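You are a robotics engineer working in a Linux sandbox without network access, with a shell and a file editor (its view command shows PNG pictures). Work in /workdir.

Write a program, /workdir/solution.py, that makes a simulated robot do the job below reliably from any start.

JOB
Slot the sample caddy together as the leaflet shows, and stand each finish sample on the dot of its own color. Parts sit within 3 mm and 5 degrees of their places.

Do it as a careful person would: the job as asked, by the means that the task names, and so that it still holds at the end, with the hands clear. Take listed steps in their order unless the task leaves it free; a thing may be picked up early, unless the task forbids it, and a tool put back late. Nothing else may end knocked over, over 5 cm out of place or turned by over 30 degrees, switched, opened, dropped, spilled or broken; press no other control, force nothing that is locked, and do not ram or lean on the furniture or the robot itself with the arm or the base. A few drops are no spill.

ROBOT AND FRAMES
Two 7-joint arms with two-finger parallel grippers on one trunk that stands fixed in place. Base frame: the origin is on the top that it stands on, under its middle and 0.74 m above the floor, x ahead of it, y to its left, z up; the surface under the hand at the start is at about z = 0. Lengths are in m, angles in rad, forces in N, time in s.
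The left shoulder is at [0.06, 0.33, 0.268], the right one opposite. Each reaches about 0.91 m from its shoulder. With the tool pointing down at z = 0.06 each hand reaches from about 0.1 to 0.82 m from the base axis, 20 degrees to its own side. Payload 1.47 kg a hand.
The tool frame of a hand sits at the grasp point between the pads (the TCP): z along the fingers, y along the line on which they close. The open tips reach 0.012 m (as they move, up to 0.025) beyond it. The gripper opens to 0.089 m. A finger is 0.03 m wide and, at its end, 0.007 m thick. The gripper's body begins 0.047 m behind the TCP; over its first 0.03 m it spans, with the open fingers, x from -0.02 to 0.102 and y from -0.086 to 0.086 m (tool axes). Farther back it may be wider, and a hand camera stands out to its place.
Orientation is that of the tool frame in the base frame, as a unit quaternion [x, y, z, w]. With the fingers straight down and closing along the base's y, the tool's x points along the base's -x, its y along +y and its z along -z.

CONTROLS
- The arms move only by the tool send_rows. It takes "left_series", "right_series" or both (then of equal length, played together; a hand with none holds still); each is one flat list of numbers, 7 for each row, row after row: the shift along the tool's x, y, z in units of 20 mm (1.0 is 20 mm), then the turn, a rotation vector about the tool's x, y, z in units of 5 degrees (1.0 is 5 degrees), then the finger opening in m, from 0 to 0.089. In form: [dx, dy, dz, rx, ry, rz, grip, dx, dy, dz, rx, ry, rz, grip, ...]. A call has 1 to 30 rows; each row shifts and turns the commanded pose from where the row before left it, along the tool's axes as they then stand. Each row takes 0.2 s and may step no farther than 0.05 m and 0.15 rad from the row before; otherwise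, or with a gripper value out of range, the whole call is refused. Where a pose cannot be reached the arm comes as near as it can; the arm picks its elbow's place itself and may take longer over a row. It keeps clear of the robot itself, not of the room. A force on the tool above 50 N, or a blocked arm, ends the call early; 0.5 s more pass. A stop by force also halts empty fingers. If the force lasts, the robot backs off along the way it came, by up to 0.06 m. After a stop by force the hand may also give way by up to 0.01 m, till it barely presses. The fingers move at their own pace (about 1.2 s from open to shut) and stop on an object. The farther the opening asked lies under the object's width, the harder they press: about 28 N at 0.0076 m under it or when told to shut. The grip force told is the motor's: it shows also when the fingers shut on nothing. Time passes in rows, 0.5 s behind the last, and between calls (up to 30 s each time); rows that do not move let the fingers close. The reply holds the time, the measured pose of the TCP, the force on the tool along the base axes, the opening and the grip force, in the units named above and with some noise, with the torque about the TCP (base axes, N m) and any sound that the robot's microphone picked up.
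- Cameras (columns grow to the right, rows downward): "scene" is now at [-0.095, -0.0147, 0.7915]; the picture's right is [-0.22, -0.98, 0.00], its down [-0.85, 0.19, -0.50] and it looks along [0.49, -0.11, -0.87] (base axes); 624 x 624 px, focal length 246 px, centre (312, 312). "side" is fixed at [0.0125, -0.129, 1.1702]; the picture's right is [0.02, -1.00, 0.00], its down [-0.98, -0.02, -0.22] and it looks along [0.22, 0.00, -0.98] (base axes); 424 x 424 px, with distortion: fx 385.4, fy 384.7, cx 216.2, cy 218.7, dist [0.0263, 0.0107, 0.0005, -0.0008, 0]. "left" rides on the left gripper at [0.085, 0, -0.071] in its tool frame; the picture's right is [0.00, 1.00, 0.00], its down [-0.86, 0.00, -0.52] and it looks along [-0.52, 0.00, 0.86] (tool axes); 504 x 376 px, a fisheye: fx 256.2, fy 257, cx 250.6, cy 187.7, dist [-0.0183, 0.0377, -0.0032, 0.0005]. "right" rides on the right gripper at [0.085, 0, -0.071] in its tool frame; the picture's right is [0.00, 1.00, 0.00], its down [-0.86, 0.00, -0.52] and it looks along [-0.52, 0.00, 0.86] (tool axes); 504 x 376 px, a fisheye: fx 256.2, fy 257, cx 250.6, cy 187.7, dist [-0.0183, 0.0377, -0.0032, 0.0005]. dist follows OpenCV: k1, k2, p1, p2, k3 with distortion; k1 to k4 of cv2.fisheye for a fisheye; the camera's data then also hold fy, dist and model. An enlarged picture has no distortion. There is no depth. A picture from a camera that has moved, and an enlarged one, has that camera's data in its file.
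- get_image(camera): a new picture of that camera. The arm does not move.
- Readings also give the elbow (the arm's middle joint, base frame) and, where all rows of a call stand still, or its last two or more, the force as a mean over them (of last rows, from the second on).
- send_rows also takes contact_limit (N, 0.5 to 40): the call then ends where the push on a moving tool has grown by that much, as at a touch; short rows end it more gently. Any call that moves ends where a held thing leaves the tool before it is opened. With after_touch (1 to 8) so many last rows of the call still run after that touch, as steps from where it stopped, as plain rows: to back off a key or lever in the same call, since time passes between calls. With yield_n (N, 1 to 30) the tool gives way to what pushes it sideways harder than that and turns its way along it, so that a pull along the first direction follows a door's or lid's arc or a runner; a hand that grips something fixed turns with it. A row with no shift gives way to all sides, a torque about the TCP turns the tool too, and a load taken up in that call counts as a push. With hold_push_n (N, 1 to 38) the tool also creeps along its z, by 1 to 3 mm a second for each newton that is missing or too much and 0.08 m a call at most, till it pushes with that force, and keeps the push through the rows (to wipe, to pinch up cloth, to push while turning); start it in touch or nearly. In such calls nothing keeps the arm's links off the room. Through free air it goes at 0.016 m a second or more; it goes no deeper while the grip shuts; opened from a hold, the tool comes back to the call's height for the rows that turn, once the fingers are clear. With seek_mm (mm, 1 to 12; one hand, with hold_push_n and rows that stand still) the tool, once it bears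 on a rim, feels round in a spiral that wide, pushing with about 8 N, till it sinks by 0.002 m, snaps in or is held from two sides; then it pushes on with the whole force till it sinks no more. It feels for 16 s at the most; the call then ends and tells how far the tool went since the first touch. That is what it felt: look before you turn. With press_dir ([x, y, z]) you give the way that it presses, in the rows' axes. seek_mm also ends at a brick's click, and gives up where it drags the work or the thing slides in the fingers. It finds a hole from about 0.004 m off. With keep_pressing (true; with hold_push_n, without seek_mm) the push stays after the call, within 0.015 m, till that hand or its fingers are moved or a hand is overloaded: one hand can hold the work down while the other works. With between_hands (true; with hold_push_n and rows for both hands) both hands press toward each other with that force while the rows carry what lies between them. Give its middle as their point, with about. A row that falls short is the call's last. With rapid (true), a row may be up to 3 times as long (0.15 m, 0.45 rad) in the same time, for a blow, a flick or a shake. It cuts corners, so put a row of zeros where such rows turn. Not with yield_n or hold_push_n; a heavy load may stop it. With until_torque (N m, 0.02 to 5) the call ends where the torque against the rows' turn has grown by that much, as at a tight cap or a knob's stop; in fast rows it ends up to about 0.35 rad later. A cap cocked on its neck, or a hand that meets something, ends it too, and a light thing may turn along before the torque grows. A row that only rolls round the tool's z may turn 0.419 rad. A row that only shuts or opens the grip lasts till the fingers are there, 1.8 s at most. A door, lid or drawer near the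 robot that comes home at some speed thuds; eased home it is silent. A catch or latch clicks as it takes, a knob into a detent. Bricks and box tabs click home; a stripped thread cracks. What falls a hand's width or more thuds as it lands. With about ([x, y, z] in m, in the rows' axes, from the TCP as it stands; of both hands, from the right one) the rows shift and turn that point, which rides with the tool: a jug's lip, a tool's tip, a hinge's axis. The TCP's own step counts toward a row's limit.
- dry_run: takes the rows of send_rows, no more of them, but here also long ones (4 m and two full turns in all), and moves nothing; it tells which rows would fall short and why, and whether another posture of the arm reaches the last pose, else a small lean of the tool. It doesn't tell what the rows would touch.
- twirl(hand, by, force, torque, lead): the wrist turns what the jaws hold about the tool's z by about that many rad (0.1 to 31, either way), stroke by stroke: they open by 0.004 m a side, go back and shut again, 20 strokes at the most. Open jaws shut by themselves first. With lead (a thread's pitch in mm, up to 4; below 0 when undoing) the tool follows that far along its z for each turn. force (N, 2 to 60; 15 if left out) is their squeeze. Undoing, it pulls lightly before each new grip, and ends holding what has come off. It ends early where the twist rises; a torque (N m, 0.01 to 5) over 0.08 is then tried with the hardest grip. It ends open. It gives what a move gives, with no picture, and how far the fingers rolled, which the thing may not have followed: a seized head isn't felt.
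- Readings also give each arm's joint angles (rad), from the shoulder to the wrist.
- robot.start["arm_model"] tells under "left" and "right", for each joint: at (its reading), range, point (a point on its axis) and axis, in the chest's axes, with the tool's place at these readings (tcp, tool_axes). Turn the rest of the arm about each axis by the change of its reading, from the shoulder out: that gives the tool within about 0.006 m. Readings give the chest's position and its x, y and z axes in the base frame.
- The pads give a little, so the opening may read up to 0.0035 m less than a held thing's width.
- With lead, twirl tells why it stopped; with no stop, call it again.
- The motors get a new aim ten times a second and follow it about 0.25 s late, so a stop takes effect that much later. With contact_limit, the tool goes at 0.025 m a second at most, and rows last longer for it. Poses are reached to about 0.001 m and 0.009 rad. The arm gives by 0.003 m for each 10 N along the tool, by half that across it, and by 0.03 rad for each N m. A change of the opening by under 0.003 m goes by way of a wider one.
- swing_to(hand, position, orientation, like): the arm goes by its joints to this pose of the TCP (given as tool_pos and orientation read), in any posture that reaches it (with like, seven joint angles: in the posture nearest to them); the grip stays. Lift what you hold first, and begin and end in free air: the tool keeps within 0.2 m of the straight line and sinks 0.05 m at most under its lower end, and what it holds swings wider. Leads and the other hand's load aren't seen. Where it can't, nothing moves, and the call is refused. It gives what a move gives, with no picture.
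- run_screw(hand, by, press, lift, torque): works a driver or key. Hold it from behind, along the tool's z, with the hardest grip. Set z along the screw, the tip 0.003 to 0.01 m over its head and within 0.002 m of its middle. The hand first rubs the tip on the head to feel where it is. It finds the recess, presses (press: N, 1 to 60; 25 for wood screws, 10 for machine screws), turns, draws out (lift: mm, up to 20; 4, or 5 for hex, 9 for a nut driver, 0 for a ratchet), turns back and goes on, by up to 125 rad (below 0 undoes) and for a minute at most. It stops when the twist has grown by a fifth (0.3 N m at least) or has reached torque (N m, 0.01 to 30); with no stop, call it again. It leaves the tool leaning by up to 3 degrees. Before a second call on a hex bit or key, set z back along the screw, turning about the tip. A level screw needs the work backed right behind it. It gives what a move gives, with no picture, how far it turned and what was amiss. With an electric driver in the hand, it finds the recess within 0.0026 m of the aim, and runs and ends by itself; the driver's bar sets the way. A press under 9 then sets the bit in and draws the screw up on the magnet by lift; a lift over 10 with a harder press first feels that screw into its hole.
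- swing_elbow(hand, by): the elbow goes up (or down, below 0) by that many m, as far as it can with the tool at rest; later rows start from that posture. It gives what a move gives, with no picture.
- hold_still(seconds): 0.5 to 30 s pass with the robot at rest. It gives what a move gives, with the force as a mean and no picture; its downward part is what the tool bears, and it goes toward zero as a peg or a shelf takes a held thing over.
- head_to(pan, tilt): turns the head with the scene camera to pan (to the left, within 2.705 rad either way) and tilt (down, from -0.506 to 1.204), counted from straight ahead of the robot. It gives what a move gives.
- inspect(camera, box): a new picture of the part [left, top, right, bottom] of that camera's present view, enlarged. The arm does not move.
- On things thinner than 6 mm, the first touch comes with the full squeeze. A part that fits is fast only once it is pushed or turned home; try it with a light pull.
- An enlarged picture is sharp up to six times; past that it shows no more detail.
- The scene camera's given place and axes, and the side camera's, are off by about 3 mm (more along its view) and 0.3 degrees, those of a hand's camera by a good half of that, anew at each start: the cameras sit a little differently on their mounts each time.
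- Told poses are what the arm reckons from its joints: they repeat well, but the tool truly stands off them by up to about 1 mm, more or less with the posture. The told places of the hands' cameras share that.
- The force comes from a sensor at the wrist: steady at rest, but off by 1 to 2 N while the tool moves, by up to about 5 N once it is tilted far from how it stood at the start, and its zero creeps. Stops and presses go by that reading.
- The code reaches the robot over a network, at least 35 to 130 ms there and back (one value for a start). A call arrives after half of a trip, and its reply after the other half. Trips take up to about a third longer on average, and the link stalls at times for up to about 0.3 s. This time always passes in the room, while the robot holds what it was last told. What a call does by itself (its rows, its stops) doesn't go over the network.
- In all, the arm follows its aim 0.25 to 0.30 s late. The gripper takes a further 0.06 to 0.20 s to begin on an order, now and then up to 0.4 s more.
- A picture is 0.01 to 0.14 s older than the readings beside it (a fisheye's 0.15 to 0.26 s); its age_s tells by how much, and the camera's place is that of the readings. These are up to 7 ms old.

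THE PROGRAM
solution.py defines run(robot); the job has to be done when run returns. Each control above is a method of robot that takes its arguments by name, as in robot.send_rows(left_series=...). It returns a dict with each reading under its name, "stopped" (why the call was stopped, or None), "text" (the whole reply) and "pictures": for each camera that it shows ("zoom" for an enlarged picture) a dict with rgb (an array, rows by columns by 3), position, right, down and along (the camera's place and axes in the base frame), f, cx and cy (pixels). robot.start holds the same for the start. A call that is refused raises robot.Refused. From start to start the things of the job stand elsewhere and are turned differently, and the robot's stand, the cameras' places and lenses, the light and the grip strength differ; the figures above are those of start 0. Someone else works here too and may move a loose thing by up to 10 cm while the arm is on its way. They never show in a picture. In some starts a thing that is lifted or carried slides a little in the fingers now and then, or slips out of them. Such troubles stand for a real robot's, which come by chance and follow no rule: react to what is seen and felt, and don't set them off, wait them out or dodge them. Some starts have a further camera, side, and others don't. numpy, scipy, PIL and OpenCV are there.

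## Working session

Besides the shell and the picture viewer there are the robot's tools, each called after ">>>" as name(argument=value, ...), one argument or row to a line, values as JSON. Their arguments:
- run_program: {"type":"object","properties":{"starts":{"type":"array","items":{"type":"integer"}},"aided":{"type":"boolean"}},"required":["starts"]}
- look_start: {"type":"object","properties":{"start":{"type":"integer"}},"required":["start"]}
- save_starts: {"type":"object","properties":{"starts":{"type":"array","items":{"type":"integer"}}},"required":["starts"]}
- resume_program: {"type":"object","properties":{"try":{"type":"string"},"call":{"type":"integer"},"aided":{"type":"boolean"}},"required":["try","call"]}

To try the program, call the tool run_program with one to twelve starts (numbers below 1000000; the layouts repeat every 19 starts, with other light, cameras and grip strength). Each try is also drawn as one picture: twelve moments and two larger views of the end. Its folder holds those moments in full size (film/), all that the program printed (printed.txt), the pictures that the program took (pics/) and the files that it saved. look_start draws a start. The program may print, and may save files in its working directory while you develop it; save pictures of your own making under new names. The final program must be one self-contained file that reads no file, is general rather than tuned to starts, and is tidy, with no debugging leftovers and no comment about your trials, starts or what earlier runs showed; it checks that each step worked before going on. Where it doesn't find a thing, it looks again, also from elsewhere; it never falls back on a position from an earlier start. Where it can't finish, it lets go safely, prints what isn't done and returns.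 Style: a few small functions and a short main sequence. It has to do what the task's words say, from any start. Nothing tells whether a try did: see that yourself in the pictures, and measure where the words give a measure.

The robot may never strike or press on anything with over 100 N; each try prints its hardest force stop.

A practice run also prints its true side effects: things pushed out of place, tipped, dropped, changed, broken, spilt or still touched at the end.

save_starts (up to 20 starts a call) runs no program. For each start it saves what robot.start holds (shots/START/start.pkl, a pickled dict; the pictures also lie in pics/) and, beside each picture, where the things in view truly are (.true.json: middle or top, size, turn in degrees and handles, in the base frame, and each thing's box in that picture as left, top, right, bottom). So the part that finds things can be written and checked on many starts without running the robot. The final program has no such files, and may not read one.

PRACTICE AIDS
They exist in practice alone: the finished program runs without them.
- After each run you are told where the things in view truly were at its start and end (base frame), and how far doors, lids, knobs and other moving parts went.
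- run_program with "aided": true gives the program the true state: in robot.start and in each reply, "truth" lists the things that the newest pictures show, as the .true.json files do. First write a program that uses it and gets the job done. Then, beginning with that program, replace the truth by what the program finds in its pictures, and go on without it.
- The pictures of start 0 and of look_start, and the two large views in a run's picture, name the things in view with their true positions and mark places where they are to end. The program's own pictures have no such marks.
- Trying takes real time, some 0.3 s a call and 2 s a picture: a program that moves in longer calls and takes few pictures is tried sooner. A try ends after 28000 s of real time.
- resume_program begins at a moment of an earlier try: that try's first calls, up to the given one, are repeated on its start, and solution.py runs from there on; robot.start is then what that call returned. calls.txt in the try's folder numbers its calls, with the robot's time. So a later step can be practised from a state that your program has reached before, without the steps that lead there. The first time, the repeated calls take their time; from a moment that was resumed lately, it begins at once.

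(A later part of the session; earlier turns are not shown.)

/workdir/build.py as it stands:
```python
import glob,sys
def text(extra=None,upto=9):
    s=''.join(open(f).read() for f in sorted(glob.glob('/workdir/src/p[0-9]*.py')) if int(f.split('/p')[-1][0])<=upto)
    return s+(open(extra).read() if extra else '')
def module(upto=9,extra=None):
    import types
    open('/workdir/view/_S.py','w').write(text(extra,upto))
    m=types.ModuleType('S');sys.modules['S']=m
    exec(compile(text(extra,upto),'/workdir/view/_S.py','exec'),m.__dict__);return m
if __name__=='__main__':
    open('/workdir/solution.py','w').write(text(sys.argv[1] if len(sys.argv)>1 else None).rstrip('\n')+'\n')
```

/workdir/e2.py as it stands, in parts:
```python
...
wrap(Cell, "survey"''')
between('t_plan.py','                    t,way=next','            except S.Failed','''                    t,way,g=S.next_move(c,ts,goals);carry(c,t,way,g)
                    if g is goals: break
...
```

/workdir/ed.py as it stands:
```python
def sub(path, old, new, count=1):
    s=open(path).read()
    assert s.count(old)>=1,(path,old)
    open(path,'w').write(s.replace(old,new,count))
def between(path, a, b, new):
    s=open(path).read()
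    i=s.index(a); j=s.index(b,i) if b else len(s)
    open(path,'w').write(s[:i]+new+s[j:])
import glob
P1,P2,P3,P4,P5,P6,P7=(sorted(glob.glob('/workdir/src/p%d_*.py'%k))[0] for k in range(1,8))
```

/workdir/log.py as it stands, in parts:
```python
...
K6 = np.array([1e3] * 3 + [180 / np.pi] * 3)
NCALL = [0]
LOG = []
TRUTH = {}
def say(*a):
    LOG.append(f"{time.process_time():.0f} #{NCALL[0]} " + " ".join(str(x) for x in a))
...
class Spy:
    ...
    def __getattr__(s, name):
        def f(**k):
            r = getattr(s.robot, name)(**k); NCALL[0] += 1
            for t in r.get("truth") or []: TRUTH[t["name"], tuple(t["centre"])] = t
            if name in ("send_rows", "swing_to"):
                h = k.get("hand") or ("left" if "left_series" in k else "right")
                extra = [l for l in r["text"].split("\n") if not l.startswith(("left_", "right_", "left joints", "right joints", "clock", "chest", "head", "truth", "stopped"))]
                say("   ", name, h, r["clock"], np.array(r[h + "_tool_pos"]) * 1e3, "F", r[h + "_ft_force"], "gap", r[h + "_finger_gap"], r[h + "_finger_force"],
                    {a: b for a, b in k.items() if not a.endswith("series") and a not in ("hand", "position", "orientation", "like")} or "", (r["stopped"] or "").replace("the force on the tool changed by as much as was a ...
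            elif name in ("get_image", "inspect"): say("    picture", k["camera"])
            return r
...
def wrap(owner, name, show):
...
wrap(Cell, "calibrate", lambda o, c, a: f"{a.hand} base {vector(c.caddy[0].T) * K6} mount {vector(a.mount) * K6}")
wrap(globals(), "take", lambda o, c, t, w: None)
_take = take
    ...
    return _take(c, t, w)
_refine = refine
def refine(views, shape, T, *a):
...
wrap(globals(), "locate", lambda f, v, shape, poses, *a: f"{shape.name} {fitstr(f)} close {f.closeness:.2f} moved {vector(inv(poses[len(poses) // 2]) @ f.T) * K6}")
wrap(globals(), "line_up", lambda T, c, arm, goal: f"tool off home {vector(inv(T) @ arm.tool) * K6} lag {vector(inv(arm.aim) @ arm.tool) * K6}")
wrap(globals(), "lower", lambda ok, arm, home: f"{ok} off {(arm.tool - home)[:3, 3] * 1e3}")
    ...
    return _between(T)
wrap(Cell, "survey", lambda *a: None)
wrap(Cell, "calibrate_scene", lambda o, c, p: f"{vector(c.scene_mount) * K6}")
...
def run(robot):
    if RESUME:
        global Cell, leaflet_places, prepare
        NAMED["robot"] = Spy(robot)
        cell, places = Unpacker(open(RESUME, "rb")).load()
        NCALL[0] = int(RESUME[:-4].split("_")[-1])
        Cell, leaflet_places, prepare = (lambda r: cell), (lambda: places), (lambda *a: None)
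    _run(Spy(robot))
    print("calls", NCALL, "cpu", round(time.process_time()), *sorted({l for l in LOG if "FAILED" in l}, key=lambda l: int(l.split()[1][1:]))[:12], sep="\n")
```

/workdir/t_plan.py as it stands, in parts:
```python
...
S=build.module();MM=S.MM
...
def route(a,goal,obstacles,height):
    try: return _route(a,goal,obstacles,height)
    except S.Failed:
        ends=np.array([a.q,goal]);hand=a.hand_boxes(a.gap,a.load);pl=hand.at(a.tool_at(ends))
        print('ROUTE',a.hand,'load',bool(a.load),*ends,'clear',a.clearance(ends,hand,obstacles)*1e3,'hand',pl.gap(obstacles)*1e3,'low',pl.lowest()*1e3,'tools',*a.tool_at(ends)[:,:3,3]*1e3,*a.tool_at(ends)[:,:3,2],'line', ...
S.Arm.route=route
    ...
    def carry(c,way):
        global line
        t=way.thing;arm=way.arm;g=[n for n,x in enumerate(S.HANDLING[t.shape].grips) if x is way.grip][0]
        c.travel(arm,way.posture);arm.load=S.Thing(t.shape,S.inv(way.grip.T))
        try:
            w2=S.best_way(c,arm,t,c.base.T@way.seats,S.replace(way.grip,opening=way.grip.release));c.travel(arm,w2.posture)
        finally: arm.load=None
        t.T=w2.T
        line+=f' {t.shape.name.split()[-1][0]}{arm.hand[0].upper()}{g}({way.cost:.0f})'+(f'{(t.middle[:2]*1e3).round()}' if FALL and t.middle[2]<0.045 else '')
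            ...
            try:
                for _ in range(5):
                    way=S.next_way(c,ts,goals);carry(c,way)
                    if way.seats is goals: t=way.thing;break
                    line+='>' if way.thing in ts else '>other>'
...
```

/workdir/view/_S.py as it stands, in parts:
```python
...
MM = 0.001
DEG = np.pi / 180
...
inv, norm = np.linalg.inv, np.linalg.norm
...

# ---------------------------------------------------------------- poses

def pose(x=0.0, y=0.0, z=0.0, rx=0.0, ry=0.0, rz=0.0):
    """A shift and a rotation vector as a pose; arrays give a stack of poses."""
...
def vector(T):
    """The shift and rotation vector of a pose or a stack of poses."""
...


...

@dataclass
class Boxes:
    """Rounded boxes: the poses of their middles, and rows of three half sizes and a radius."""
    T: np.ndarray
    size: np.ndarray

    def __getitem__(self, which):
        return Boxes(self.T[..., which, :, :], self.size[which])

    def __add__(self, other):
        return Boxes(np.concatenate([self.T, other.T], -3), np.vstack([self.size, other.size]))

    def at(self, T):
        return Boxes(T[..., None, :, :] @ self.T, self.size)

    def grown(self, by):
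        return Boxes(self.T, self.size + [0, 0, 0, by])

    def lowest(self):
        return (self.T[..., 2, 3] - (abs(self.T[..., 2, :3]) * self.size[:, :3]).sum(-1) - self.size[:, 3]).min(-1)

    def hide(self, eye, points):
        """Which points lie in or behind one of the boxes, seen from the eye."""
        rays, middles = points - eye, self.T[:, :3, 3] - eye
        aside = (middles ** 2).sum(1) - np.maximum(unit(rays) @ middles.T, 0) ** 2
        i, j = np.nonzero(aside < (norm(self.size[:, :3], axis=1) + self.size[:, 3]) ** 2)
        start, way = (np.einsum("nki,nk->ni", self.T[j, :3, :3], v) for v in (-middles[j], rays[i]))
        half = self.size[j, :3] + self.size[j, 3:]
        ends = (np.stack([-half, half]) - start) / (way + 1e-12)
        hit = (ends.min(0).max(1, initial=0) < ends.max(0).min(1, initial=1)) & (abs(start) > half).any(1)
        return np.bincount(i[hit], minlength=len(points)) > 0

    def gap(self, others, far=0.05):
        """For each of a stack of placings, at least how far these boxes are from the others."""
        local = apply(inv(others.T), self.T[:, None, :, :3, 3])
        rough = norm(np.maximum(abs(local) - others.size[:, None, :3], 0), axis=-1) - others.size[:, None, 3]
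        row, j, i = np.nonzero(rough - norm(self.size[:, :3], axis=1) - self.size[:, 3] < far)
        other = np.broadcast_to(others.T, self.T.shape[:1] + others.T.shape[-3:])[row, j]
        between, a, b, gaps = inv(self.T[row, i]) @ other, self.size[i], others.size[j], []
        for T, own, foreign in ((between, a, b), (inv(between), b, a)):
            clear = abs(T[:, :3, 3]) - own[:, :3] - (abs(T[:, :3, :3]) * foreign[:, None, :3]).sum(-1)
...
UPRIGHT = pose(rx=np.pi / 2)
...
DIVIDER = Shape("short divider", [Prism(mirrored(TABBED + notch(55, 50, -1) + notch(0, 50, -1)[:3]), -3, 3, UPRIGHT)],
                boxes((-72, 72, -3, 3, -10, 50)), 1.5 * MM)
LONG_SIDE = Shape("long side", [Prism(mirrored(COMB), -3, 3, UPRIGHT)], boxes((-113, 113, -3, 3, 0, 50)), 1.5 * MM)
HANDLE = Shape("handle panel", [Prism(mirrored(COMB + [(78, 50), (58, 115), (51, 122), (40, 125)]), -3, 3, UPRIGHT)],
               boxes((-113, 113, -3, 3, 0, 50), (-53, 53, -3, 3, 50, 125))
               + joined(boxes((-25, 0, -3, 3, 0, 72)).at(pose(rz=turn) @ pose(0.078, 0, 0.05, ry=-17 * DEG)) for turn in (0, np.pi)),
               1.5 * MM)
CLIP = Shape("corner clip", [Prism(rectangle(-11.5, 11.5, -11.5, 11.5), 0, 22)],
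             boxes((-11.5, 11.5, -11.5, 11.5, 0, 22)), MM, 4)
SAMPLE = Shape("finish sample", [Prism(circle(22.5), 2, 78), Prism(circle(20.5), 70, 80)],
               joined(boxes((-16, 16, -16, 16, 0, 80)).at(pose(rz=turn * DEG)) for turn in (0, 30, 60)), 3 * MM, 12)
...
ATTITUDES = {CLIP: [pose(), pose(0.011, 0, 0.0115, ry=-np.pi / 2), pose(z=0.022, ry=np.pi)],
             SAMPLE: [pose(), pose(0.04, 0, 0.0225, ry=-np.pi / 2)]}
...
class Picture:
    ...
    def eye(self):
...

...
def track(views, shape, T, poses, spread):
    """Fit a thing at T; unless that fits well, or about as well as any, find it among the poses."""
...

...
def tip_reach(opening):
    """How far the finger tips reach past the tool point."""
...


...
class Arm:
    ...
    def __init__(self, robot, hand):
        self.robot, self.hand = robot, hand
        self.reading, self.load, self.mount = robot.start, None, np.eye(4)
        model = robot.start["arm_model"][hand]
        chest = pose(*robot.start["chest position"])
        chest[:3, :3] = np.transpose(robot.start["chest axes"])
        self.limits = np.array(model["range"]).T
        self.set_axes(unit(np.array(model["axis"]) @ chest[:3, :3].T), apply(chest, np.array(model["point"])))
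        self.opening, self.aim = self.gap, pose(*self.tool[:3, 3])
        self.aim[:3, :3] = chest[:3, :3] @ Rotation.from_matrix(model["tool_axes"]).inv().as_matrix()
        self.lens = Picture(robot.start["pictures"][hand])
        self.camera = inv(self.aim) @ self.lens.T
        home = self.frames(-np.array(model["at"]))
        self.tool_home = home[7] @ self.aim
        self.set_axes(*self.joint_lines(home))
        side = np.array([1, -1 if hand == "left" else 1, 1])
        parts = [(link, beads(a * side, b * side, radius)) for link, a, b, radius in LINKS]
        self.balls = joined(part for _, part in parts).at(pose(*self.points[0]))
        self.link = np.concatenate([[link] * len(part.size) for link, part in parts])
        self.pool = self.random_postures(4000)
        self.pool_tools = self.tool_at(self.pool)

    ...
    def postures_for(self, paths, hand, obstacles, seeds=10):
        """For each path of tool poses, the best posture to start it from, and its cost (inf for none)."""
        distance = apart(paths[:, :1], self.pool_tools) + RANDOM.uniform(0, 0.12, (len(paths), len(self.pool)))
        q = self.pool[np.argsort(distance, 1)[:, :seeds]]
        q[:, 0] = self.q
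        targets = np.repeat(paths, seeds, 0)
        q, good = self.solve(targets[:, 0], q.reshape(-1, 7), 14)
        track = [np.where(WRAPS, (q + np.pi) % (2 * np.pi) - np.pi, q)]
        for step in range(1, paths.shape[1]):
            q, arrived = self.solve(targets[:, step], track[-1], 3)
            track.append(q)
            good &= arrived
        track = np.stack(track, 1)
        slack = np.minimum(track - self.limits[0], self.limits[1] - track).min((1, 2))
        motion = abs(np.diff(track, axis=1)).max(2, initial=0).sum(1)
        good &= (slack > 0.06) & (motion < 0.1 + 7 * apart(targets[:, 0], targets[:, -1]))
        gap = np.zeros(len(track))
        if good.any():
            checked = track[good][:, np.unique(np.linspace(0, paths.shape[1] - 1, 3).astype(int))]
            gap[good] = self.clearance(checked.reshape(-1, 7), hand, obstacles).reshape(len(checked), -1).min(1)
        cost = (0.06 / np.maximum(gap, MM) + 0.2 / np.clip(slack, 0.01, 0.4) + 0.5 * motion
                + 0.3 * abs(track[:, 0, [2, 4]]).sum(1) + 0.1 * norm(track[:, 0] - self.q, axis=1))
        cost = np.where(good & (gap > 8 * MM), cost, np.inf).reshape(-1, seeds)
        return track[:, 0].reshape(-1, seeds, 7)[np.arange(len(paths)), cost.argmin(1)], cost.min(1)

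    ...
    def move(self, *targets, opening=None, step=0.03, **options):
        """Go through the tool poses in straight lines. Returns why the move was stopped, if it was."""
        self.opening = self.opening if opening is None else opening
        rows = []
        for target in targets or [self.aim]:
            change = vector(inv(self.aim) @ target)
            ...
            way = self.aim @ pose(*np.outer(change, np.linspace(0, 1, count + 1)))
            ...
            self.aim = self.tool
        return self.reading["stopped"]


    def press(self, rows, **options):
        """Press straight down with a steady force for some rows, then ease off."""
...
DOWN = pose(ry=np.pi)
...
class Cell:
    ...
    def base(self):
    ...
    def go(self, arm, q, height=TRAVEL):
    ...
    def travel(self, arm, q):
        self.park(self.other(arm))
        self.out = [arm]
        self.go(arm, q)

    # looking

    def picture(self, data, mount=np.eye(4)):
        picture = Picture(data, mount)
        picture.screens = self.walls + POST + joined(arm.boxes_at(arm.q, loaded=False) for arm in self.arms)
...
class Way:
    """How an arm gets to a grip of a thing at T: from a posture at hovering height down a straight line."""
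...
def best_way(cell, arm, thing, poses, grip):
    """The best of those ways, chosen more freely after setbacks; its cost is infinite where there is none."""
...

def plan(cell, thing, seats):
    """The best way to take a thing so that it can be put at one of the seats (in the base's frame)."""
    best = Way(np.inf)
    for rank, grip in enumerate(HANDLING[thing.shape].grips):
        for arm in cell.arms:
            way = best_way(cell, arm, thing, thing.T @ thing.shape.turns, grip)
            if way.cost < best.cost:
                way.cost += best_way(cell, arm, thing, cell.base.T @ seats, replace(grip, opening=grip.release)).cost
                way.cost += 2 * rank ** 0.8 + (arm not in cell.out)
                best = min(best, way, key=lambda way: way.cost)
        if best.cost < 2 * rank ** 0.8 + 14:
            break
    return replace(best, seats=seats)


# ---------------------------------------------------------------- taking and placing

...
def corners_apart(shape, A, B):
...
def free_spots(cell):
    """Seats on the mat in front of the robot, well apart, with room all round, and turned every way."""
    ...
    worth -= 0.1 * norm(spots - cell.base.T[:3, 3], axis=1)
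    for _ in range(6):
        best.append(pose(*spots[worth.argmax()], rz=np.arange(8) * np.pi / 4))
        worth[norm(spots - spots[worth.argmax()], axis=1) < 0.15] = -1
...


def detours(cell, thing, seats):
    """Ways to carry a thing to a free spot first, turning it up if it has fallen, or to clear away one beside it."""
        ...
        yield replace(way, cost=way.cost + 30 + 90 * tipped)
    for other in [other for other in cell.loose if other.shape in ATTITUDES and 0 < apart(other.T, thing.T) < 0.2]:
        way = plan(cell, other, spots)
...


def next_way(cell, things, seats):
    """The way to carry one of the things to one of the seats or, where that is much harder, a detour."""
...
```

```bash
cd /workdir && python3 - <<'EOF'
from ed import *
between(P6,"@dataclass\nclass Grip","@dataclass\nclass Way",'''@dataclass
class Grip:
    """The tool's pose in a thing's frame, the thing's width between the pads, and the opening to take it with."""
    T: np.ndarray
    width: float
    opening: float
    cost: float = 0.0

    @property
    def release(self):
        return min(self.width + 7 * MM, self.opening)


def grips(width, opening, rows, frames=pose()[None]):
    """Grips, best first, from rows of the finger tips' x and z and the tool's lean in each frame (mm and degrees)."""
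    tool = DOWN @ pose(z=-tip_reach(width * MM))
    return [Grip(frame @ pose(x * MM, 0, z * MM, ry=lean * DEG) @ tool, width * MM, opening * MM, 2 * rank ** 0.8)
            for rank, (x, z, lean) in enumerate(rows) for frame in frames]


@dataclass
class Handling:
    """How high above its seat a kind of part can first touch and is past all rims, and its grips in each attitude.

    The first grip of a thing on its side is the one that serves best to stand it up."""
    entry: float
    inside: float
    grips: list


LEANS = (0, 15, -15, 30, -30, 45, -45)
CUBE_GRIPS = [(0, 14, lean) for lean in LEANS[:5]] + [(x, 14, lean) for x in (7, -7) for lean in LEANS]
FALLEN_CUBE_GRIPS = [(-4, 11.5, -35), (0, 15.5, 55), (15, 14, 0), (-15, 14, 0)] + CUBE_GRIPS
ROLLER_GRIPS = [(-8, 14.5, -35), (8, 17.5, 55)] + [(x, 14, lean) for x in (0, 25, -25) for lean in LEANS[:5]]
HANDLING = {
    DIVIDER: Handling(0.01, 0.005, [grips(6, 24, [(0, 20, 0), (0, 22, -15), (0, 22, 15)])]),
    LONG_SIDE: Handling(0.05, 0.005, [grips(6, 24, [(-64, 22, 0), (-64, 33, -25), (-67, 32, -20), (-64, 33, -35)])]),
    HANDLE: Handling(0.05, 0.005, [grips(6, 24, [(-25, 95, 0), (-10, 97, -15)])]),
    CLIP: Handling(0.012, 0.006, [grips(23, 33, CUBE_GRIPS),
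                                  grips(23, 33, FALLEN_CUBE_GRIPS, inv(ATTITUDES[CLIP][1]) @ CLIP.turns),
                                  grips(23, 33, FALLEN_CUBE_GRIPS, [inv(ATTITUDES[CLIP][2])])]),
    SAMPLE: Handling(0.06, 0.02, [grips(45, 55, [(0, 63, lean) for lean in LEANS]),
                                  grips(45, 55, ROLLER_GRIPS, [inv(ATTITUDES[SAMPLE][1])])
                                  + grips(80, 89, [(0, 0, 0)], [pose(z=0.04) @ UPRIGHT])])}


''')
between(P6,"def plan(","# ------",'''def plan(cell, thing, seats):
    """The best way to take a thing so that it can be put at one of the seats (in the base's frame)."""
    best = Way(np.inf)
    for grip in HANDLING[thing.shape].grips[thing.tipped]:
        for arm in cell.arms:
            way = best_way(cell, arm, thing, thing.T @ thing.shape.turns, grip)
            if way.cost < best.cost:
                way.cost += best_way(cell, arm, thing, cell.base.T @ seats, replace(grip, opening=grip.release)).cost
                way.cost += grip.cost + (arm not in cell.out)
                best = min(best, way, key=lambda way: way.cost)
        if best.cost < grip.cost + 14:
            break
    return replace(best, seats=seats)


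''')
between(P7,"def detours","    for other in [other",'''def can_stand_up(cell, thing, seat):
    """Whether a thing that lies on its side at the seat can be taken there so as to stand it up."""
    grip = HANDLING[thing.shape].grips[1][0]
    return any(best_way(cell, arm, thing, cell.base.T @ seat @ thing.shape.turns, grip).cost < 60 for arm in cell.arms)


def detours(cell, thing, seats):
    """Ways to carry a thing to a free spot first, turning it up if it has fallen, or to clear away one beside it."""
    spots = free_spots(cell)
    for tipped, attitude in enumerate(ATTITUDES.get(thing.shape, [])[:thing.tipped + 1]):
        way = plan(cell, thing, (spots @ attitude)[[tipped != 1 or can_stand_up(cell, thing, spot @ attitude) for spot in spots]])
        yield replace(way, cost=way.cost + 30 + 90 * tipped)
''')
sub(P3,"self.reading, self.load, self.mount = robot.start, None, np.eye(4)","self.reading, self.load, self.mount, self.dead_ends = robot.start, None, np.eye(4), np.zeros((0, 7))")
sub(P3,"""+ 0.1 * norm(track[:, 0] - self.q, axis=1))
""","""+ 0.1 * norm(track[:, 0] - self.q, axis=1)
                + 100 * (norm(track[:, :1] - self.dead_ends, axis=-1) < 0.5).sum(1))
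""")
sub(P5,"""        self.out = [arm]
        self.go(arm, q)
""","""        self.out = [arm]
        try:
            self.go(arm, q)
        except Failed:
            arm.dead_ends = np.vstack([arm.dead_ends, q])
            raise
""")
sub(P3,"        return self.reading[\"stopped\"]\n\n\n","        return self.reading[\"stopped\"]\n\n")
sub('t_plan.py',"enumerate(S.HANDLING[t.shape].grips)","enumerate(S.HANDLING[t.shape].grips[t.tipped])")
sub('t_plan.py',"""                for _ in range(5):
                    way=S.next_way(c,ts,goals);carry(c,way)
""","""                for _ in range(7):
                    way=S.next_way(c,ts,goals)
                    try: carry(c,way)
                    except S.Failed as e: line+=' (no route)';continue
""")
sub('t_plan.py',"print('ROUTE'","0 and print('ROUTE'")
EOF
export OMP_NUM_THREADS=1; (timeout 570 python3 t_plan.py fall 1 0 1 2 6 > view/f0.txt 2>&1 &) ; timeout 570 python3 t_plan.py fall 1 3 4 5 7 > view/f1.txt 2>&1; sleep 5; cut -c1-260 view/f0.txt view/f1.txt
```

```text
0: 
   corner clip [ 253.22 -125.88] up 0 gap 0: cL9(133)[591. 199.]> cL0(42)[484. 330.]> cL0(10)
   corner clip [ 149.27 -581.45] up 0 gap 50: cR1(134)[ 307. -617.]> cR0(43)[187. 179.]> cR0(10)
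   corner clip [ 251.77 -166.57] up 0 gap 0: cL1(136)[591. 199.]> cL0(43)[683. 310.]> cL0(9)
   corner clip [ 389.27 -564.37] up 0 gap 50: cR3(133)[484. 330.]> cL0(44)[591. 199.]> cL0(9)
   finish sample [357.68 389.83] up 0 gap 50: sL0(37)[ 135. -137.]> sL0(7)
   finish sample [ 507.36 -197.5 ] up 0 gap 8: sL2(129)[591. 199.]> sL0(37)[ 135. -137.]> sL0(8)
   finish sample [ 568.09 -600.75] up 0 gap 50: sR11(122)[187. 179.]> sR0(8)
   finish sample [183.99  64.15] up 0 gap 50: sR11(64)[283. 330.]> sL0(11)
   finish sample [ 432.19 -456.55] up 0 gap 1: sR0(38)[ 292. -575.]> sR0(8) 60s swings 82
1: 
   corner clip [ 112.51 -211.81] up 0 gap 36: cR58(61)[ 150. -658.]> cR0(9)
   corner clip [ 158.36 -557.  ] up 0 gap 50: cR6(45)[427. 279.]> cR1(14)
   corner clip [ -76.67 -229.63] up -1 gap 50: (no route) (no route) cR0(132)[ 156. -598.]> cR0(42)[266. 275.]> cR0(9)
   corner clip [ 211.06 -550.86] up 0 gap 50: cR6(46)[427. 279.]> cL0(11)
   finish sample [261.56  33.9 ] up 0 gap 9: sR0(38)[266. 275.]> sR0(7)
   finish sample [ 526.32 -186.55] up 0 gap 1: sR7(142)[266. 275.]> sR0(37)[596. 161.]> sL0(9)
   finish sample [ 449.13 -444.88] up 0 gap 0: sR6(49)[192. 142.]> sR0(6)
   finish sample [177.93 -94.15] up 0 gap 50: sR0(38)[266. 275.]> sR0(8)
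   finish sample [ 510.06 -313.12] up 0 gap 0: sR6(51)[596. 161.]> sL0(9) 109s swings 70
2: 
   corner clip [175.65 121.49] up -1 gap 46: cR1(225)[ 138. -138.]> cL0(135)[184. 500.]> cL0(43)[ 265. -272.]> cL0(9)
   corner clip [ 428.77 -183.64] up 0 gap 26: cR6(46)[ 269. -232.]> cL0(10)
   corner clip [89.61 61.5 ] up 0 gap 35: cL1(133)[184. 500.]> cL0(42)[ 269. -232.]> cL0(10)
   corner clip [223.45  67.73] up -1 gap 18: cL2(219)[ 269. -232.]> cL1(225)[ 138. -138.]> cL1(223)[ 269. -232.]> cR0(133)[ 138. -138.]> cL0(47)[ 269. -232.]> cL0(9)
   finish sample [351.34 690.59] up 0 gap 50: sL6(45)[ 269. -232.]> sL0(6)
   finish sample [483.6  505.02] up 0 gap 1: sL0(51)[403. 679.]>other> sL6(46)[ 269. -232.]> sL0(8)
   finish sample [ 528.76 -170.26] up 0 gap 50: sL0(37)[240. 656.]> sL0(7)
   finish sample [339.52 586.5 ] up 0 gap 13: sL0(37)[138. 646.]> sL0(8)
   finish sample [512.48 105.04] up 0 gap 0: sL6(52)[240. 656.]> sL0(8) 105s swings 82
6: 
   corner clip [138.68 -21.52] up -1 gap 50: cR1(225)[ 583. -217.]> cL0(138)[114. 532.]> cL0(45)[446. 640.]> cL0(9)
   corner clip [ 137.85 -289.57] up 0 gap 6: [corner clip [ 0.13 -0.3 ] no grip serves for the corner clip]
   corner clip [ 42.52 137.55] up 0 gap 50: cR8(131)[ 583. -217.]> cR6(45)[ 149. -134.]> cL0(10)
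   corner clip [240.37  20.52] up 0 gap 50: cR0(43)[ 583. -217.]> cR0(9)
   finish sample [198.52 439.97] up 0 gap 50: sL0(38)[ 149. -134.]> sL0(7)
   finish sample [533.87 180.87] up 0 gap 0: sL2(129)[466. 638.]> sL0(41)[ 149. -134.]> sL0(8)
   finish sample [ 464.67 -247.77] up 0 gap 50: sL6(45)[303. 614.]> sL0(7)
   finish sample [542.79 485.78] up 0 gap 1: sL11(55)[303. 614.]> sL0(8)
   finish sample [562.05 -16.66] up 0 gap 0: sL10(148)[ 356. -275.]> sL0(37)[303. 614.]> sL0(8) 72s swings 68
3: 
   corner clip [244.48  42.08] up 0 gap 0: cR9(134)[ 587. -357.]> cR0(43)[ 428. -340.]> cR0(9)
   corner clip [  58.27 -106.45] up 0 gap 50: cR1(137)[ 428. -340.]> sR0(66)[ 587. -357.]>other> cR0(74)[220. 366.]> cR1(14)
   corner clip [ 229.46 -214.78] up 0 gap 29: cL8(131)[591. 447.]> cL0(42)[484. 579.]> cL0(9)
   corner clip [ 181.27 -128.37] up 0 gap 50: cL3(133)[591. 447.]> cL0(43)[484. 579.]> cL0(9)
   finish sample [225.91 147.83] up 0 gap 0: sL2(130)[ 106. -145.]> sR0(40)[ 428. -340.]> sR0(7)
   finish sample [500.36 -26.5 ] up 0 gap 7: sR0(38)[ 428. -340.]> sR0(8)
   finish sample [ 336.09 -287.75] up 0 gap 50: sR6(46)[ 106. -145.]> sL0(9)
   finish sample [362.99 546.15] up 0 gap 50: sL0(37)[ 308. -327.]> sR0(9)
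   finish sample [ 480.33 -461.1 ] up 0 gap 25: sR0(37)[ 536. -271.]> sR0(8) 120s swings 78
4: 
   corner clip [ 44.51 -84.81] up 0 gap 22: cR58(78)[ 432. -335.]> cR0(9)
   corner clip [  61.36 -247.  ] up 0 gap 1: [corner clip [ 0.05 -0.25] no grip serves for the corner clip]
   corner clip [ 93.33 -28.63] up -1 gap 31: cL0(133)[209. 432.]> cL0(45)[405. 573.]> cL0(10)
   corner clip [ 194.06 -324.86] up 0 gap 27: sL0(48)[405. 573.]>other> cL0(43)[209. 432.]> cL1(15)
   finish sample [648.56 526.9 ] up 0 gap 50: sL0(37)[ 293. -320.]> sR0(9)
   finish sample [ 586.09 -241.1 ] up 0 gap 50: sR2(129)[139. 138.]> sL0(39)[ 293. -320.]> sR0(10)
   finish sample [386.22 695.24] up 0 gap 25: [finish sample [0.43 0.7 ] no grip serves for the finish sample]
   finish sample [256.93 494.85] up 0 gap 50: sL0(38)[ 293. -320.]> sR0(10)
   finish sample [506.99 -41.17] up 0 gap 1: sR6(51)[ 520. -263.]> sR0(8) 74s swings 56
5: 
   corner clip [  27.65 -175.51] up -1 gap 50: (no route) (no route) (no route) cL0(136)[164. 506.]> cL0(43)[425. 500.]> cL0(9)
   corner clip [ 321.77 -524.64] up 0 gap 50: cR3(135)[148. 146.]> cL0(55)[425. 500.]> cL0(9)
   corner clip [ 181.61 -223.5 ] up 0 gap 50: cR0(44)[ 369. -440.]> cR0(9)
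   corner clip [ 250.45 -366.27] up -1 gap 50: cL0(136)[164. 506.]> cL0(43)[425. 500.]> cL0(9)
   finish sample [264.34 447.59] up 0 gap 50: sL6(46)[425. 500.]> sL0(7)
   finish sample [530.62 312.42] up 0 gap 47: sL0(39)[403. 482.]> sL0(8)
   finish sample [ 510.14 -266.98] up 0 gap 1: sR16(61)[240. 458.]> sL0(9)
   finish sample [169.29 183.67] up 0 gap 50: sR2(131)[ 516. -374.]> sR0(37)[240. 458.]> sL0(10)
   finish sample [ 498.79 -223.1 ] up 0 gap 0: sL6(45)[403. 482.]> sL0(8) 179s swings 81
7: 
   corner clip [143.68  74.48] up -1 gap 50: cR2(221)[ 575. -285.]> cR2(219)[175. 137.]> cL0(137)[103. 626.]> cL0(43)[191. 497.]> cL0(11)
   corner clip [ 307.85 -361.57] up 0 gap 50: cL0(43)[191. 497.]> cL0(11)
   corner clip [-22.48 116.55] up 0 gap 50: (no route) (no route) (no route) (no route) cL5(135)[360. 581.]> cL0(43)[191. 497.]> cL0(11)
   corner clip [ 312.37 -306.48] up 0 gap 50: sR0(51)[ 575. -285.]>other> cR6(45)[ 443. -392.]> cR0(9)
   finish sample [  5.52 219.97] up 0 gap 16: sR9(163)[135. 141.]> sR0(40)[ 463. -394.]> sR0(7)
   finish sample [557.74 291.07] up 0 gap 2: [finish sample [0.56 0.25] no grip serves for the finish sample]
   finish sample [ 65.07 -82.53] up 0 gap 0: sL0(39)[ 308. -339.]> sR0(8)
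   finish sample [547.82 508.  ] up 0 gap 50: sL11(56)[103. 626.]> sL0(8)
   finish sample [ 444.75 -289.91] up 0 gap 50: sL0(37)[399. 577.]> sL0(8) 178s swings 73
```

```bash
cd /workdir && cat t_slip.py && python3 t_slip.py 2>&1 | cut -c1-200 | tail -70
```

```text
import glob,re,numpy as np,sys
for d in sorted(glob.glob('runs/01[5-9]*/log.txt')+glob.glob('runs/02*/log.txt')):
    out=[];n=0;t0=None;force=[]
    for l in open(d):
        m=re.search(r'plan (.*?) at',l)
        if m: name=m.group(1).split()[-1]
        m=re.search(r'(send_rows|swing_to) (\w+) ([\d.]+) \[(.*?)\].*gap ([\d.]+) ([\d.]+)',l)
        if m:
            t,g,f=float(m.group(3)),float(m.group(5)),float(m.group(6))
            if t0 is None and f>15 and g>0.003: t0=t;n+=1;force.append(f)
            if 'left the tool' in l: out.append(f'{n}:{name} OUT after {t-t0:.1f}s');t0=None
            elif t0 and f<12 and 'thud' not in l:
                t0=None
        m=re.search(r'SLID \(FAILED-like\) (.*?) \[(.*?)\]',l)
        if m:
            v=np.array(m.group(2).split(),float)
            if np.abs(v[[0,2]]).max()>2.8 or abs(v[4])>1.5: out.append(f'{n}:{name} {v[[0,2,4]].round(1)}')
    print(d.split('/')[1],n,f'{np.median(force) if force else 0:.0f}N',*out[:12],sep=' | ')
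015_start22 | 17 | 27N
015_start31 | 13 | 24N
016_start41 | 22 | 27N
017_start43 | 17 | 26N
018_start45 | 18 | 23N
018_start51 | 10 | 27N
018_start52 | 17 | 27N
018_start56 | 17 | 28N
018_start57 | 5 | 28N | 5:side OUT after 1.9s
018_start58 | 18 | 25N
019_start60 | 17 | 27N | 11:clip [ 0.  -3.9  0. ]
019_start61 | 13 | 27N | 5:side [-2.  -2.8  3.9] | 6:side [-3.6 -6.   4.6]
019_start62 | 19 | 27N | 4:divider [ 2.2  4.8 -0.4] | 5:divider [-3.   2.7  1.6] | 11:clip [-0. -3.  0.]
019_start63 | 0 | 0N
019_start64 | 13 | 27N | 5:side [-0.6 -0.   2.1]
019_start65 | 0 | 0N
019_start66 | 17 | 24N
019_start67 | 17 | 27N
019_start68 | 17 | 23N
019_start69 | 17 | 27N | 5:side [-0.8 -2.   2.9] | 12:sample [ 0.  -8.1  0. ]
019_start70 | 17 | 28N
019_start71 | 17 | 27N
021_start72 | 17 | 28N
021_start73 | 17 | 28N
021_start74 | 17 | 27N
021_start75 | 12 | 28N | 12:sample OUT after 2.7s
021_start76 | 15 | 28N | 5:side [-1.9 -2.9  3.9] | 5:side [-1.9 -2.9  3.9] | 15:sample OUT after 4.7s
021_start77 | 20 | 28N | 6:side [-5.8 -9.7  7.8] | 6:side [-5.8 -9.7  7.8] | 7:panel [-7.3 -5.4  3.7] | 7:panel [-7.3 -5.4  3.7] | 8:clip OUT after 2.9s | 12:clip OUT after 4.1s | 20:sample OUT after 
021_start78 | 17 | 27N
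021_start79 | 17 | 27N
021_start80 | 17 | 27N | 6:side [-3.  -4.2  3.4] | 6:side [-3.  -4.2  3.4] | 10:clip [-0.  -6.6 -0. ] | 10:clip [-0.  -6.6 -0. ]
021_start81 | 17 | 27N | 11:clip [ 0.  -4.1  0. ] | 11:clip [ 0.  -4.1  0. ] | 12:sample [-0.  -5.4 -0. ] | 12:sample [-0.  -5.4 -0. ] | 14:sample [-0.  -5.6 -0. ] | 14:sample [-0.  -5.6 -0. ]
021_start82 | 17 | 24N
021_start83 | 19 | 26N | 11:clip OUT after 16.4s | 16:clip [0.  2.9 0. ] | 19:clip [ 0.   2.8 -0. ]
```

```bash
cd /workdir && python3 - <<'EOF'
from ed import *
sub(P7,"    for _ in range(6):\n        best.append","    for _ in range(8):\n        best.append")
L='log.py'
sub(L,"""            r = getattr(s.robot, name)(**k); NCALL[0] += 1
""","""            try: r = getattr(s.robot, name)(**k)
            except s.Refused as e:
                say("REFUSED (FAILED-like)", name, {a: np.round(b, 3).tolist() if isinstance(b, list) else b for a, b in k.items()}, e); raise
            NCALL[0] += 1
            if r.get("clock", 0) > GUARD:
                print("GUARD"); summary(); raise SystemExit("guard")
""")
sub(L,"TRUTH = {}","TRUTH = {}\nGUARD = 1900")
between(L,'wrap(globals(), "take"','_refine = refine','''wrap(globals(), "take", lambda o, c, w: None)
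_take = take
def take(c, w):
    t = w.thing
    say(f"plan {t.shape.name} at {t.middle * 1e3} tipped {t.tipped} axis {t.T[:3, 2]} arm {w.arm.hand} grip {vector(w.grip.T @ inv(DOWN)) * K6} q {w.posture} cost {w.cost:.0f}", (t.color, np.isfinite(t.colors).all(1).sum()) if t.shape is SAMPLE else "")
    return _take(c, w)
''')
between(L,'wrap(globals(), "line_up"','wrap(Cell, "survey"','''wrap(globals(), "line_up", lambda T, c, w, seat: f"tool off home {vector(inv(T) @ w.arm.tool) * K6} lag {vector(inv(w.arm.aim) @ w.arm.tool) * K6}")
wrap(globals(), "lower", lambda ok, w, home: f"off {(w.arm.tool - home)[:3, 3] * 1e3}")
wrap(globals(), "is_seated", lambda ok, *a: f"{ok}" if ok else "no (FAILED-like)")
wrap(globals(), "put", lambda o, c, w: f"done at {w.thing.middle * 1e3} tipped {w.thing.tipped}")
wrap(globals(), "put_back", lambda *a: "done")
wrap(globals(), "clip_attitude", lambda T, p, s, t: f"{t.T[:3, 2]} -> {T[:3, 2]}")
wrap(globals(), "next_way", lambda w, c, things, seats: None if w.seats is seats else "RELAY FAILED-like")
_between = between_pads
def between_pads(T, nominal):
    import sys
    f, out = sys._getframe(1), _between(T, nominal)
    if f.f_code.co_name == "measure_held" and corners_apart(f.f_locals["shape"], out, nominal) > 3 * MM: say("SLID (FAILED-like)", f.f_locals["shape"].name, vector(inv(nominal) @ out) * K6)
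    return out
''')
between(L,'    print("calls"',None,'''    summary()
def summary():
    print("calls", NCALL, "cpu", round(time.process_time()), *[l[:110] for l in LOG if "FAILED" in l and "SLID" not in l][:SHOW], sep="\\n")
SHOW = 12
''')
open('drop.py','w').write('''
# ---- development: drop things on purpose to practise the recovery
DROP_RNG = np.random.default_rng()
DROPS = {CLIP: 2, SAMPLE: 2}
GUARD, SHOW = 2600, 3
_take2 = take
def take(c, w):
    _take2(c, w)
    shape, arm = w.thing.shape, w.arm
    left = {CLIP: 4, SAMPLE: 6}.get(shape, 0) - sum(t.shape is shape for t in c.caddy)
    if DROPS.get(shape) and not getattr(c, "dropped", None) == len(c.caddy) and DROP_RNG.random() < DROPS[shape] / left + 0.2:
        DROPS[shape] -= 1; c.dropped = len(c.caddy)
        tilt = DROP_RNG.choice([-1, 1]) * DROP_RNG.uniform(0.2, 0.5)
        hover = arm.aim
        arm.move(hover @ pose(**{DROP_RNG.choice(["rx", "ry"]): tilt}))
        arm.move(opening=w.grip.opening + 0.004)
        arm.move(hover, opening=0)
        arm.move(opening=0)
        say("DROPPED", shape.name)
''')
open('build.py','w').write(open('build.py').read().replace("return s+(open(extra).read() if extra else '')","return s+''.join(open(e).read() for e in (extra.split(',') if extra else []))"))
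EOF
cat log.py | sed -n 1,30p | cut -c1-200; export OMP_NUM_THREADS=1; (timeout 500 python3 t_plan.py x 1 0 1 2 3 4 5 6 7 8 9 > view/f0.txt 2>&1 &) ; timeout 500 python3 t_plan.py x 1 10 11 12 13 14 15 16 17 18 > view/f1.txt 2>&1; sleep 15; cut -c1-260 view/f0.txt view/f1.txt
```

```text
# ---- development logging
import time, pickle
np.set_printoptions(suppress=True, precision=2, linewidth=220)
K6 = np.array([1e3] * 3 + [180 / np.pi] * 3)
NCALL = [0]
LOG = []
TRUTH = {}
GUARD = 1900
def say(*a):
    LOG.append(f"{time.process_time():.0f} #{NCALL[0]} " + " ".join(str(x) for x in a))
    open("log.txt", "a").write(LOG[-1] + "\n")
class Spy:
    def __init__(s, robot): s.robot, s.start, s.Refused = robot, robot.start, robot.Refused
    def __getattr__(s, name):
        def f(**k):
            try: r = getattr(s.robot, name)(**k)
            except s.Refused as e:
                say("REFUSED (FAILED-like)", name, {a: np.round(b, 3).tolist() if isinstance(b, list) else b for a, b in k.items()}, e); raise
            NCALL[0] += 1
            if r.get("clock", 0) > GUARD:
                print("GUARD"); summary(); raise SystemExit("guard")
            for t in r.get("truth") or []: TRUTH[t["name"], tuple(t["centre"])] = t
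            if name in ("send_rows", "swing_to"):
                h = k.get("hand") or ("left" if "left_series" in k else "right")
                extra = [l for l in r["text"].split("\n") if not l.startswith(("left_", "right_", "left joints", "right joints", "clock", "chest", "head", "truth", "stopped"))]
                say("   ", name, h, r["clock"], np.array(r[h + "_tool_pos"]) * 1e3, "F", r[h + "_ft_force"], "gap", r[h + "_finger_gap"], r[h + "_finger_force"],
                    {a: b for a, b in k.items() if not a.endswith("series") and a not in ("hand", "position", "orientation", "like")} or "", (r["stopped"] or "").replace("the force on the tool changed
            elif name in ("get_image", "inspect"): say("    picture", k["camera"])
Traceback (most recent call last):
  File "/workdir/t_plan.py", line 3, in <module>
    S=build.module();MM=S.MM
      ^^^^^^^^^^^^
AttributeError: module 'build' has no attribute 'module'
Traceback (most recent call last):
  File "/workdir/t_plan.py", line 3, in <module>
    S=build.module();MM=S.MM
      ^^^^^^^^^^^^
AttributeError: module 'build' has no attribute 'module'
```

```bash
cd /workdir && cat > build.py <<'EOF'
import glob,sys
def text(extra=None,upto=9):
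    s=''.join(open(f).read() for f in sorted(glob.glob('/workdir/src/p[0-9]*.py')) if int(f.split('/p')[-1][0])<=upto)
    return s+''.join(open(e).read() for e in (extra.split(',') if extra else []))
def module(upto=9,extra=None):
    import types
    open('/workdir/view/_S.py','w').write(text(extra,upto))
    m=types.ModuleType('S');sys.modules['S']=m
    exec(compile(text(extra,upto),'/workdir/view/_S.py','exec'),m.__dict__);return m
if __name__=='__main__':
    source=text(sys.argv[1] if len(sys.argv)>1 else None).rstrip('\n')+'\n'
    open('/workdir/solution.py','w').write(source)
EOF
export OMP_NUM_THREADS=1; (timeout 500 python3 t_plan.py x 1 0 1 2 3 4 5 6 7 8 9 > view/f0.txt 2>&1 &) ; timeout 500 python3 t_plan.py x 1 10 11 12 13 14 15 16 17 18 > view/f1.txt 2>&1; sleep 15; cut -c1-260 view/f0.txt view/f1.txt
```

```text
0:  dL0(7) dL0(5) dL0(6) dL0(6) sL0(8) sR2(15) pR0(5) cR0(10) cR0(9) cL0(11) cR0(11) sL0(8) sL0(7) sR0(8) sR0(8) sR0(8) 10s swings 45
1:  dL0(7) dL0(6) dL0(6) dL0(6) sR0(9) sR1(11) pR0(5) cL1(15) cR1(16) cL14(27) cR2(19) sR0(6) sR0(8) sR0(6) sR1(19) sR0(8) 13s swings 47
2:  dL0(7) dL0(6) dL0(6) dL0(6) sL0(7) sL1(11) pL0(5) cL0(10) cL0(10) cL10(23) cL0(10) sL0(7) sL0(8) sR0(8) sL0(9) sL0(8) 10s swings 40
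3:  dL0(7) dL0(6) dL0(6) dL0(6) sL0(7) sL1(11) pL0(5) cL0(9) cL0(9) cL0(9) cL2(16) sL0(7) sL0(7) sL0(6) sL0(8) sR0(9) 11s swings 37
4:  dL0(7) dL0(6) dL0(6) dL0(6) sL0(7) sL1(11) pL0(5) cL2(22) cR8(23) cL1(16) cL0(9) sL0(6) sR0(9) sL0(8) sL0(8) sL0(8) 29s swings 43
5:  dR0(7) dR0(6) dR0(5) dL0(7) sL0(7) sR1(12) pR0(5) cL1(20) cL2(16) cR1(16) cL1(15) sL0(7) sL0(8) sR0(8) sR0(9) sR0(7) 12s swings 43
6:  dL0(7) dL0(6) dL0(6) dL0(6) sL0(7) sL1(11) pL0(5) cL1(14) cR0(15) cR0(9) cL2(17) sL0(7) sL0(8) sL0(6) sL0(8) sL0(8) 10s swings 39
7:  dL0(7) dL0(6) dL0(6) dL0(6) sL0(7) sL1(11) pL0(5) cL2(16) cL0(9) cL0(10) cL10(63) sR2(11) sL0(9) sL0(7) sL0(7) sR0(9) 14s swings 42
8:  dL0(7) dL0(6) dL0(6) dL0(6) sL0(7) sL1(11) pL0(5) cL0(9) cL0(9) cL0(10) cL10(23) sL1(11) sL0(8) sL0(7) sL0(8) sL0(8) 9s swings 37
10:  dL0(7) dL0(6) dL0(5) dL0(6) sL0(7) sR1(12) pR0(5) cL0(11) cR1(17) cL0(10) cL1(14) sL0(7) sL0(7) sR0(8) sR0(8) sR0(7) 11s swings 42
11:  dL0(7) dL0(6) dL0(5) dL0(5) sL0(7) sL1(11) pL0(5) cL0(9) cL0(9) cL0(11) cL8(24) sL0(7) sL0(7) sL0(6) sL0(9) sL0(7) 11s swings 37
12:  dR0(7) dR0(5) dR0(6) dL0(7) sL0(7) sR1(12) pR0(5) cL2(22) cR0(12) cR0(10) cL0(11) sR2(11) sL0(9) sR0(8) sL0(9) sL0(7) 10s swings 47
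13:  dL0(7) dL0(5) dL0(6) dL0(5) sL0(8) sR1(12) pR0(5) cL1(16) cL0(9) cL2(18) sR0(9) sR0(7) sL0(9) sR0(8) sR0(8) sR0(8) 10s swings 42
14:  dL0(7) dL0(6) dL0(6) dL0(6) sR0(9) sR1(11) pR0(5) cR0(10) cL0(11) cR1(17) sR0(7) sR0(7) sL0(9) sR0(8) sR0(8) sL0(9) 12s swings 43
15:  dR0(7) dR0(5) dR0(6) dL0(7) sL0(7) sR1(12) pR0(5) cL0(11) cL0(9) cL2(16) cR1(18) sR1(8) sL0(9) sR0(8) sL0(9) sR0(9) 12s swings 45
16:  dL0(7) dL0(5) dL0(5) dL0(6) sL0(7) sL1(11) pL0(5) cL0(10) cL0(9) cL0(10) cL0(10) sL0(7) sL0(7) sL0(7) sL0(8) sL0(8) 9s swings 36
17:  dR0(7) dL0(7) dL0(6) dL0(5) sL0(7) sL1(11) pL0(5) cL0(10) cL0(9) cL0(10) cL2(16) sL0(6) sL0(7) sR0(8) sL0(10) sR0(9) 8s swings 40
18:  dL0(7) dL0(6) dL0(5) dL0(6) sL0(7) sL1(11) pL0(5) cL0(9) cL2(16) cL0(11) sL0(51)>other> cL2(17) sL0(8) sL0(7) sL0(7) sL0(8) sL0(7) 18s swings 37
```

```bash
cd /workdir && cat view/f0.txt | tail -1 | cut -c1-200; python3 build.py log.py,drop.py && python3 -c "import ast;ast.parse(open('solution.py').read())"
```

```text
9:  dL0(7) dL0(5) dL0(5) dL0(5) sL0(7) sL1(11) pL0(5) cL0(10) cL1(14) cL0(9) cL0(9) sL0(6) sL0(8) sL0(7) sL0(8) sL0(8) 9s swings 36
```

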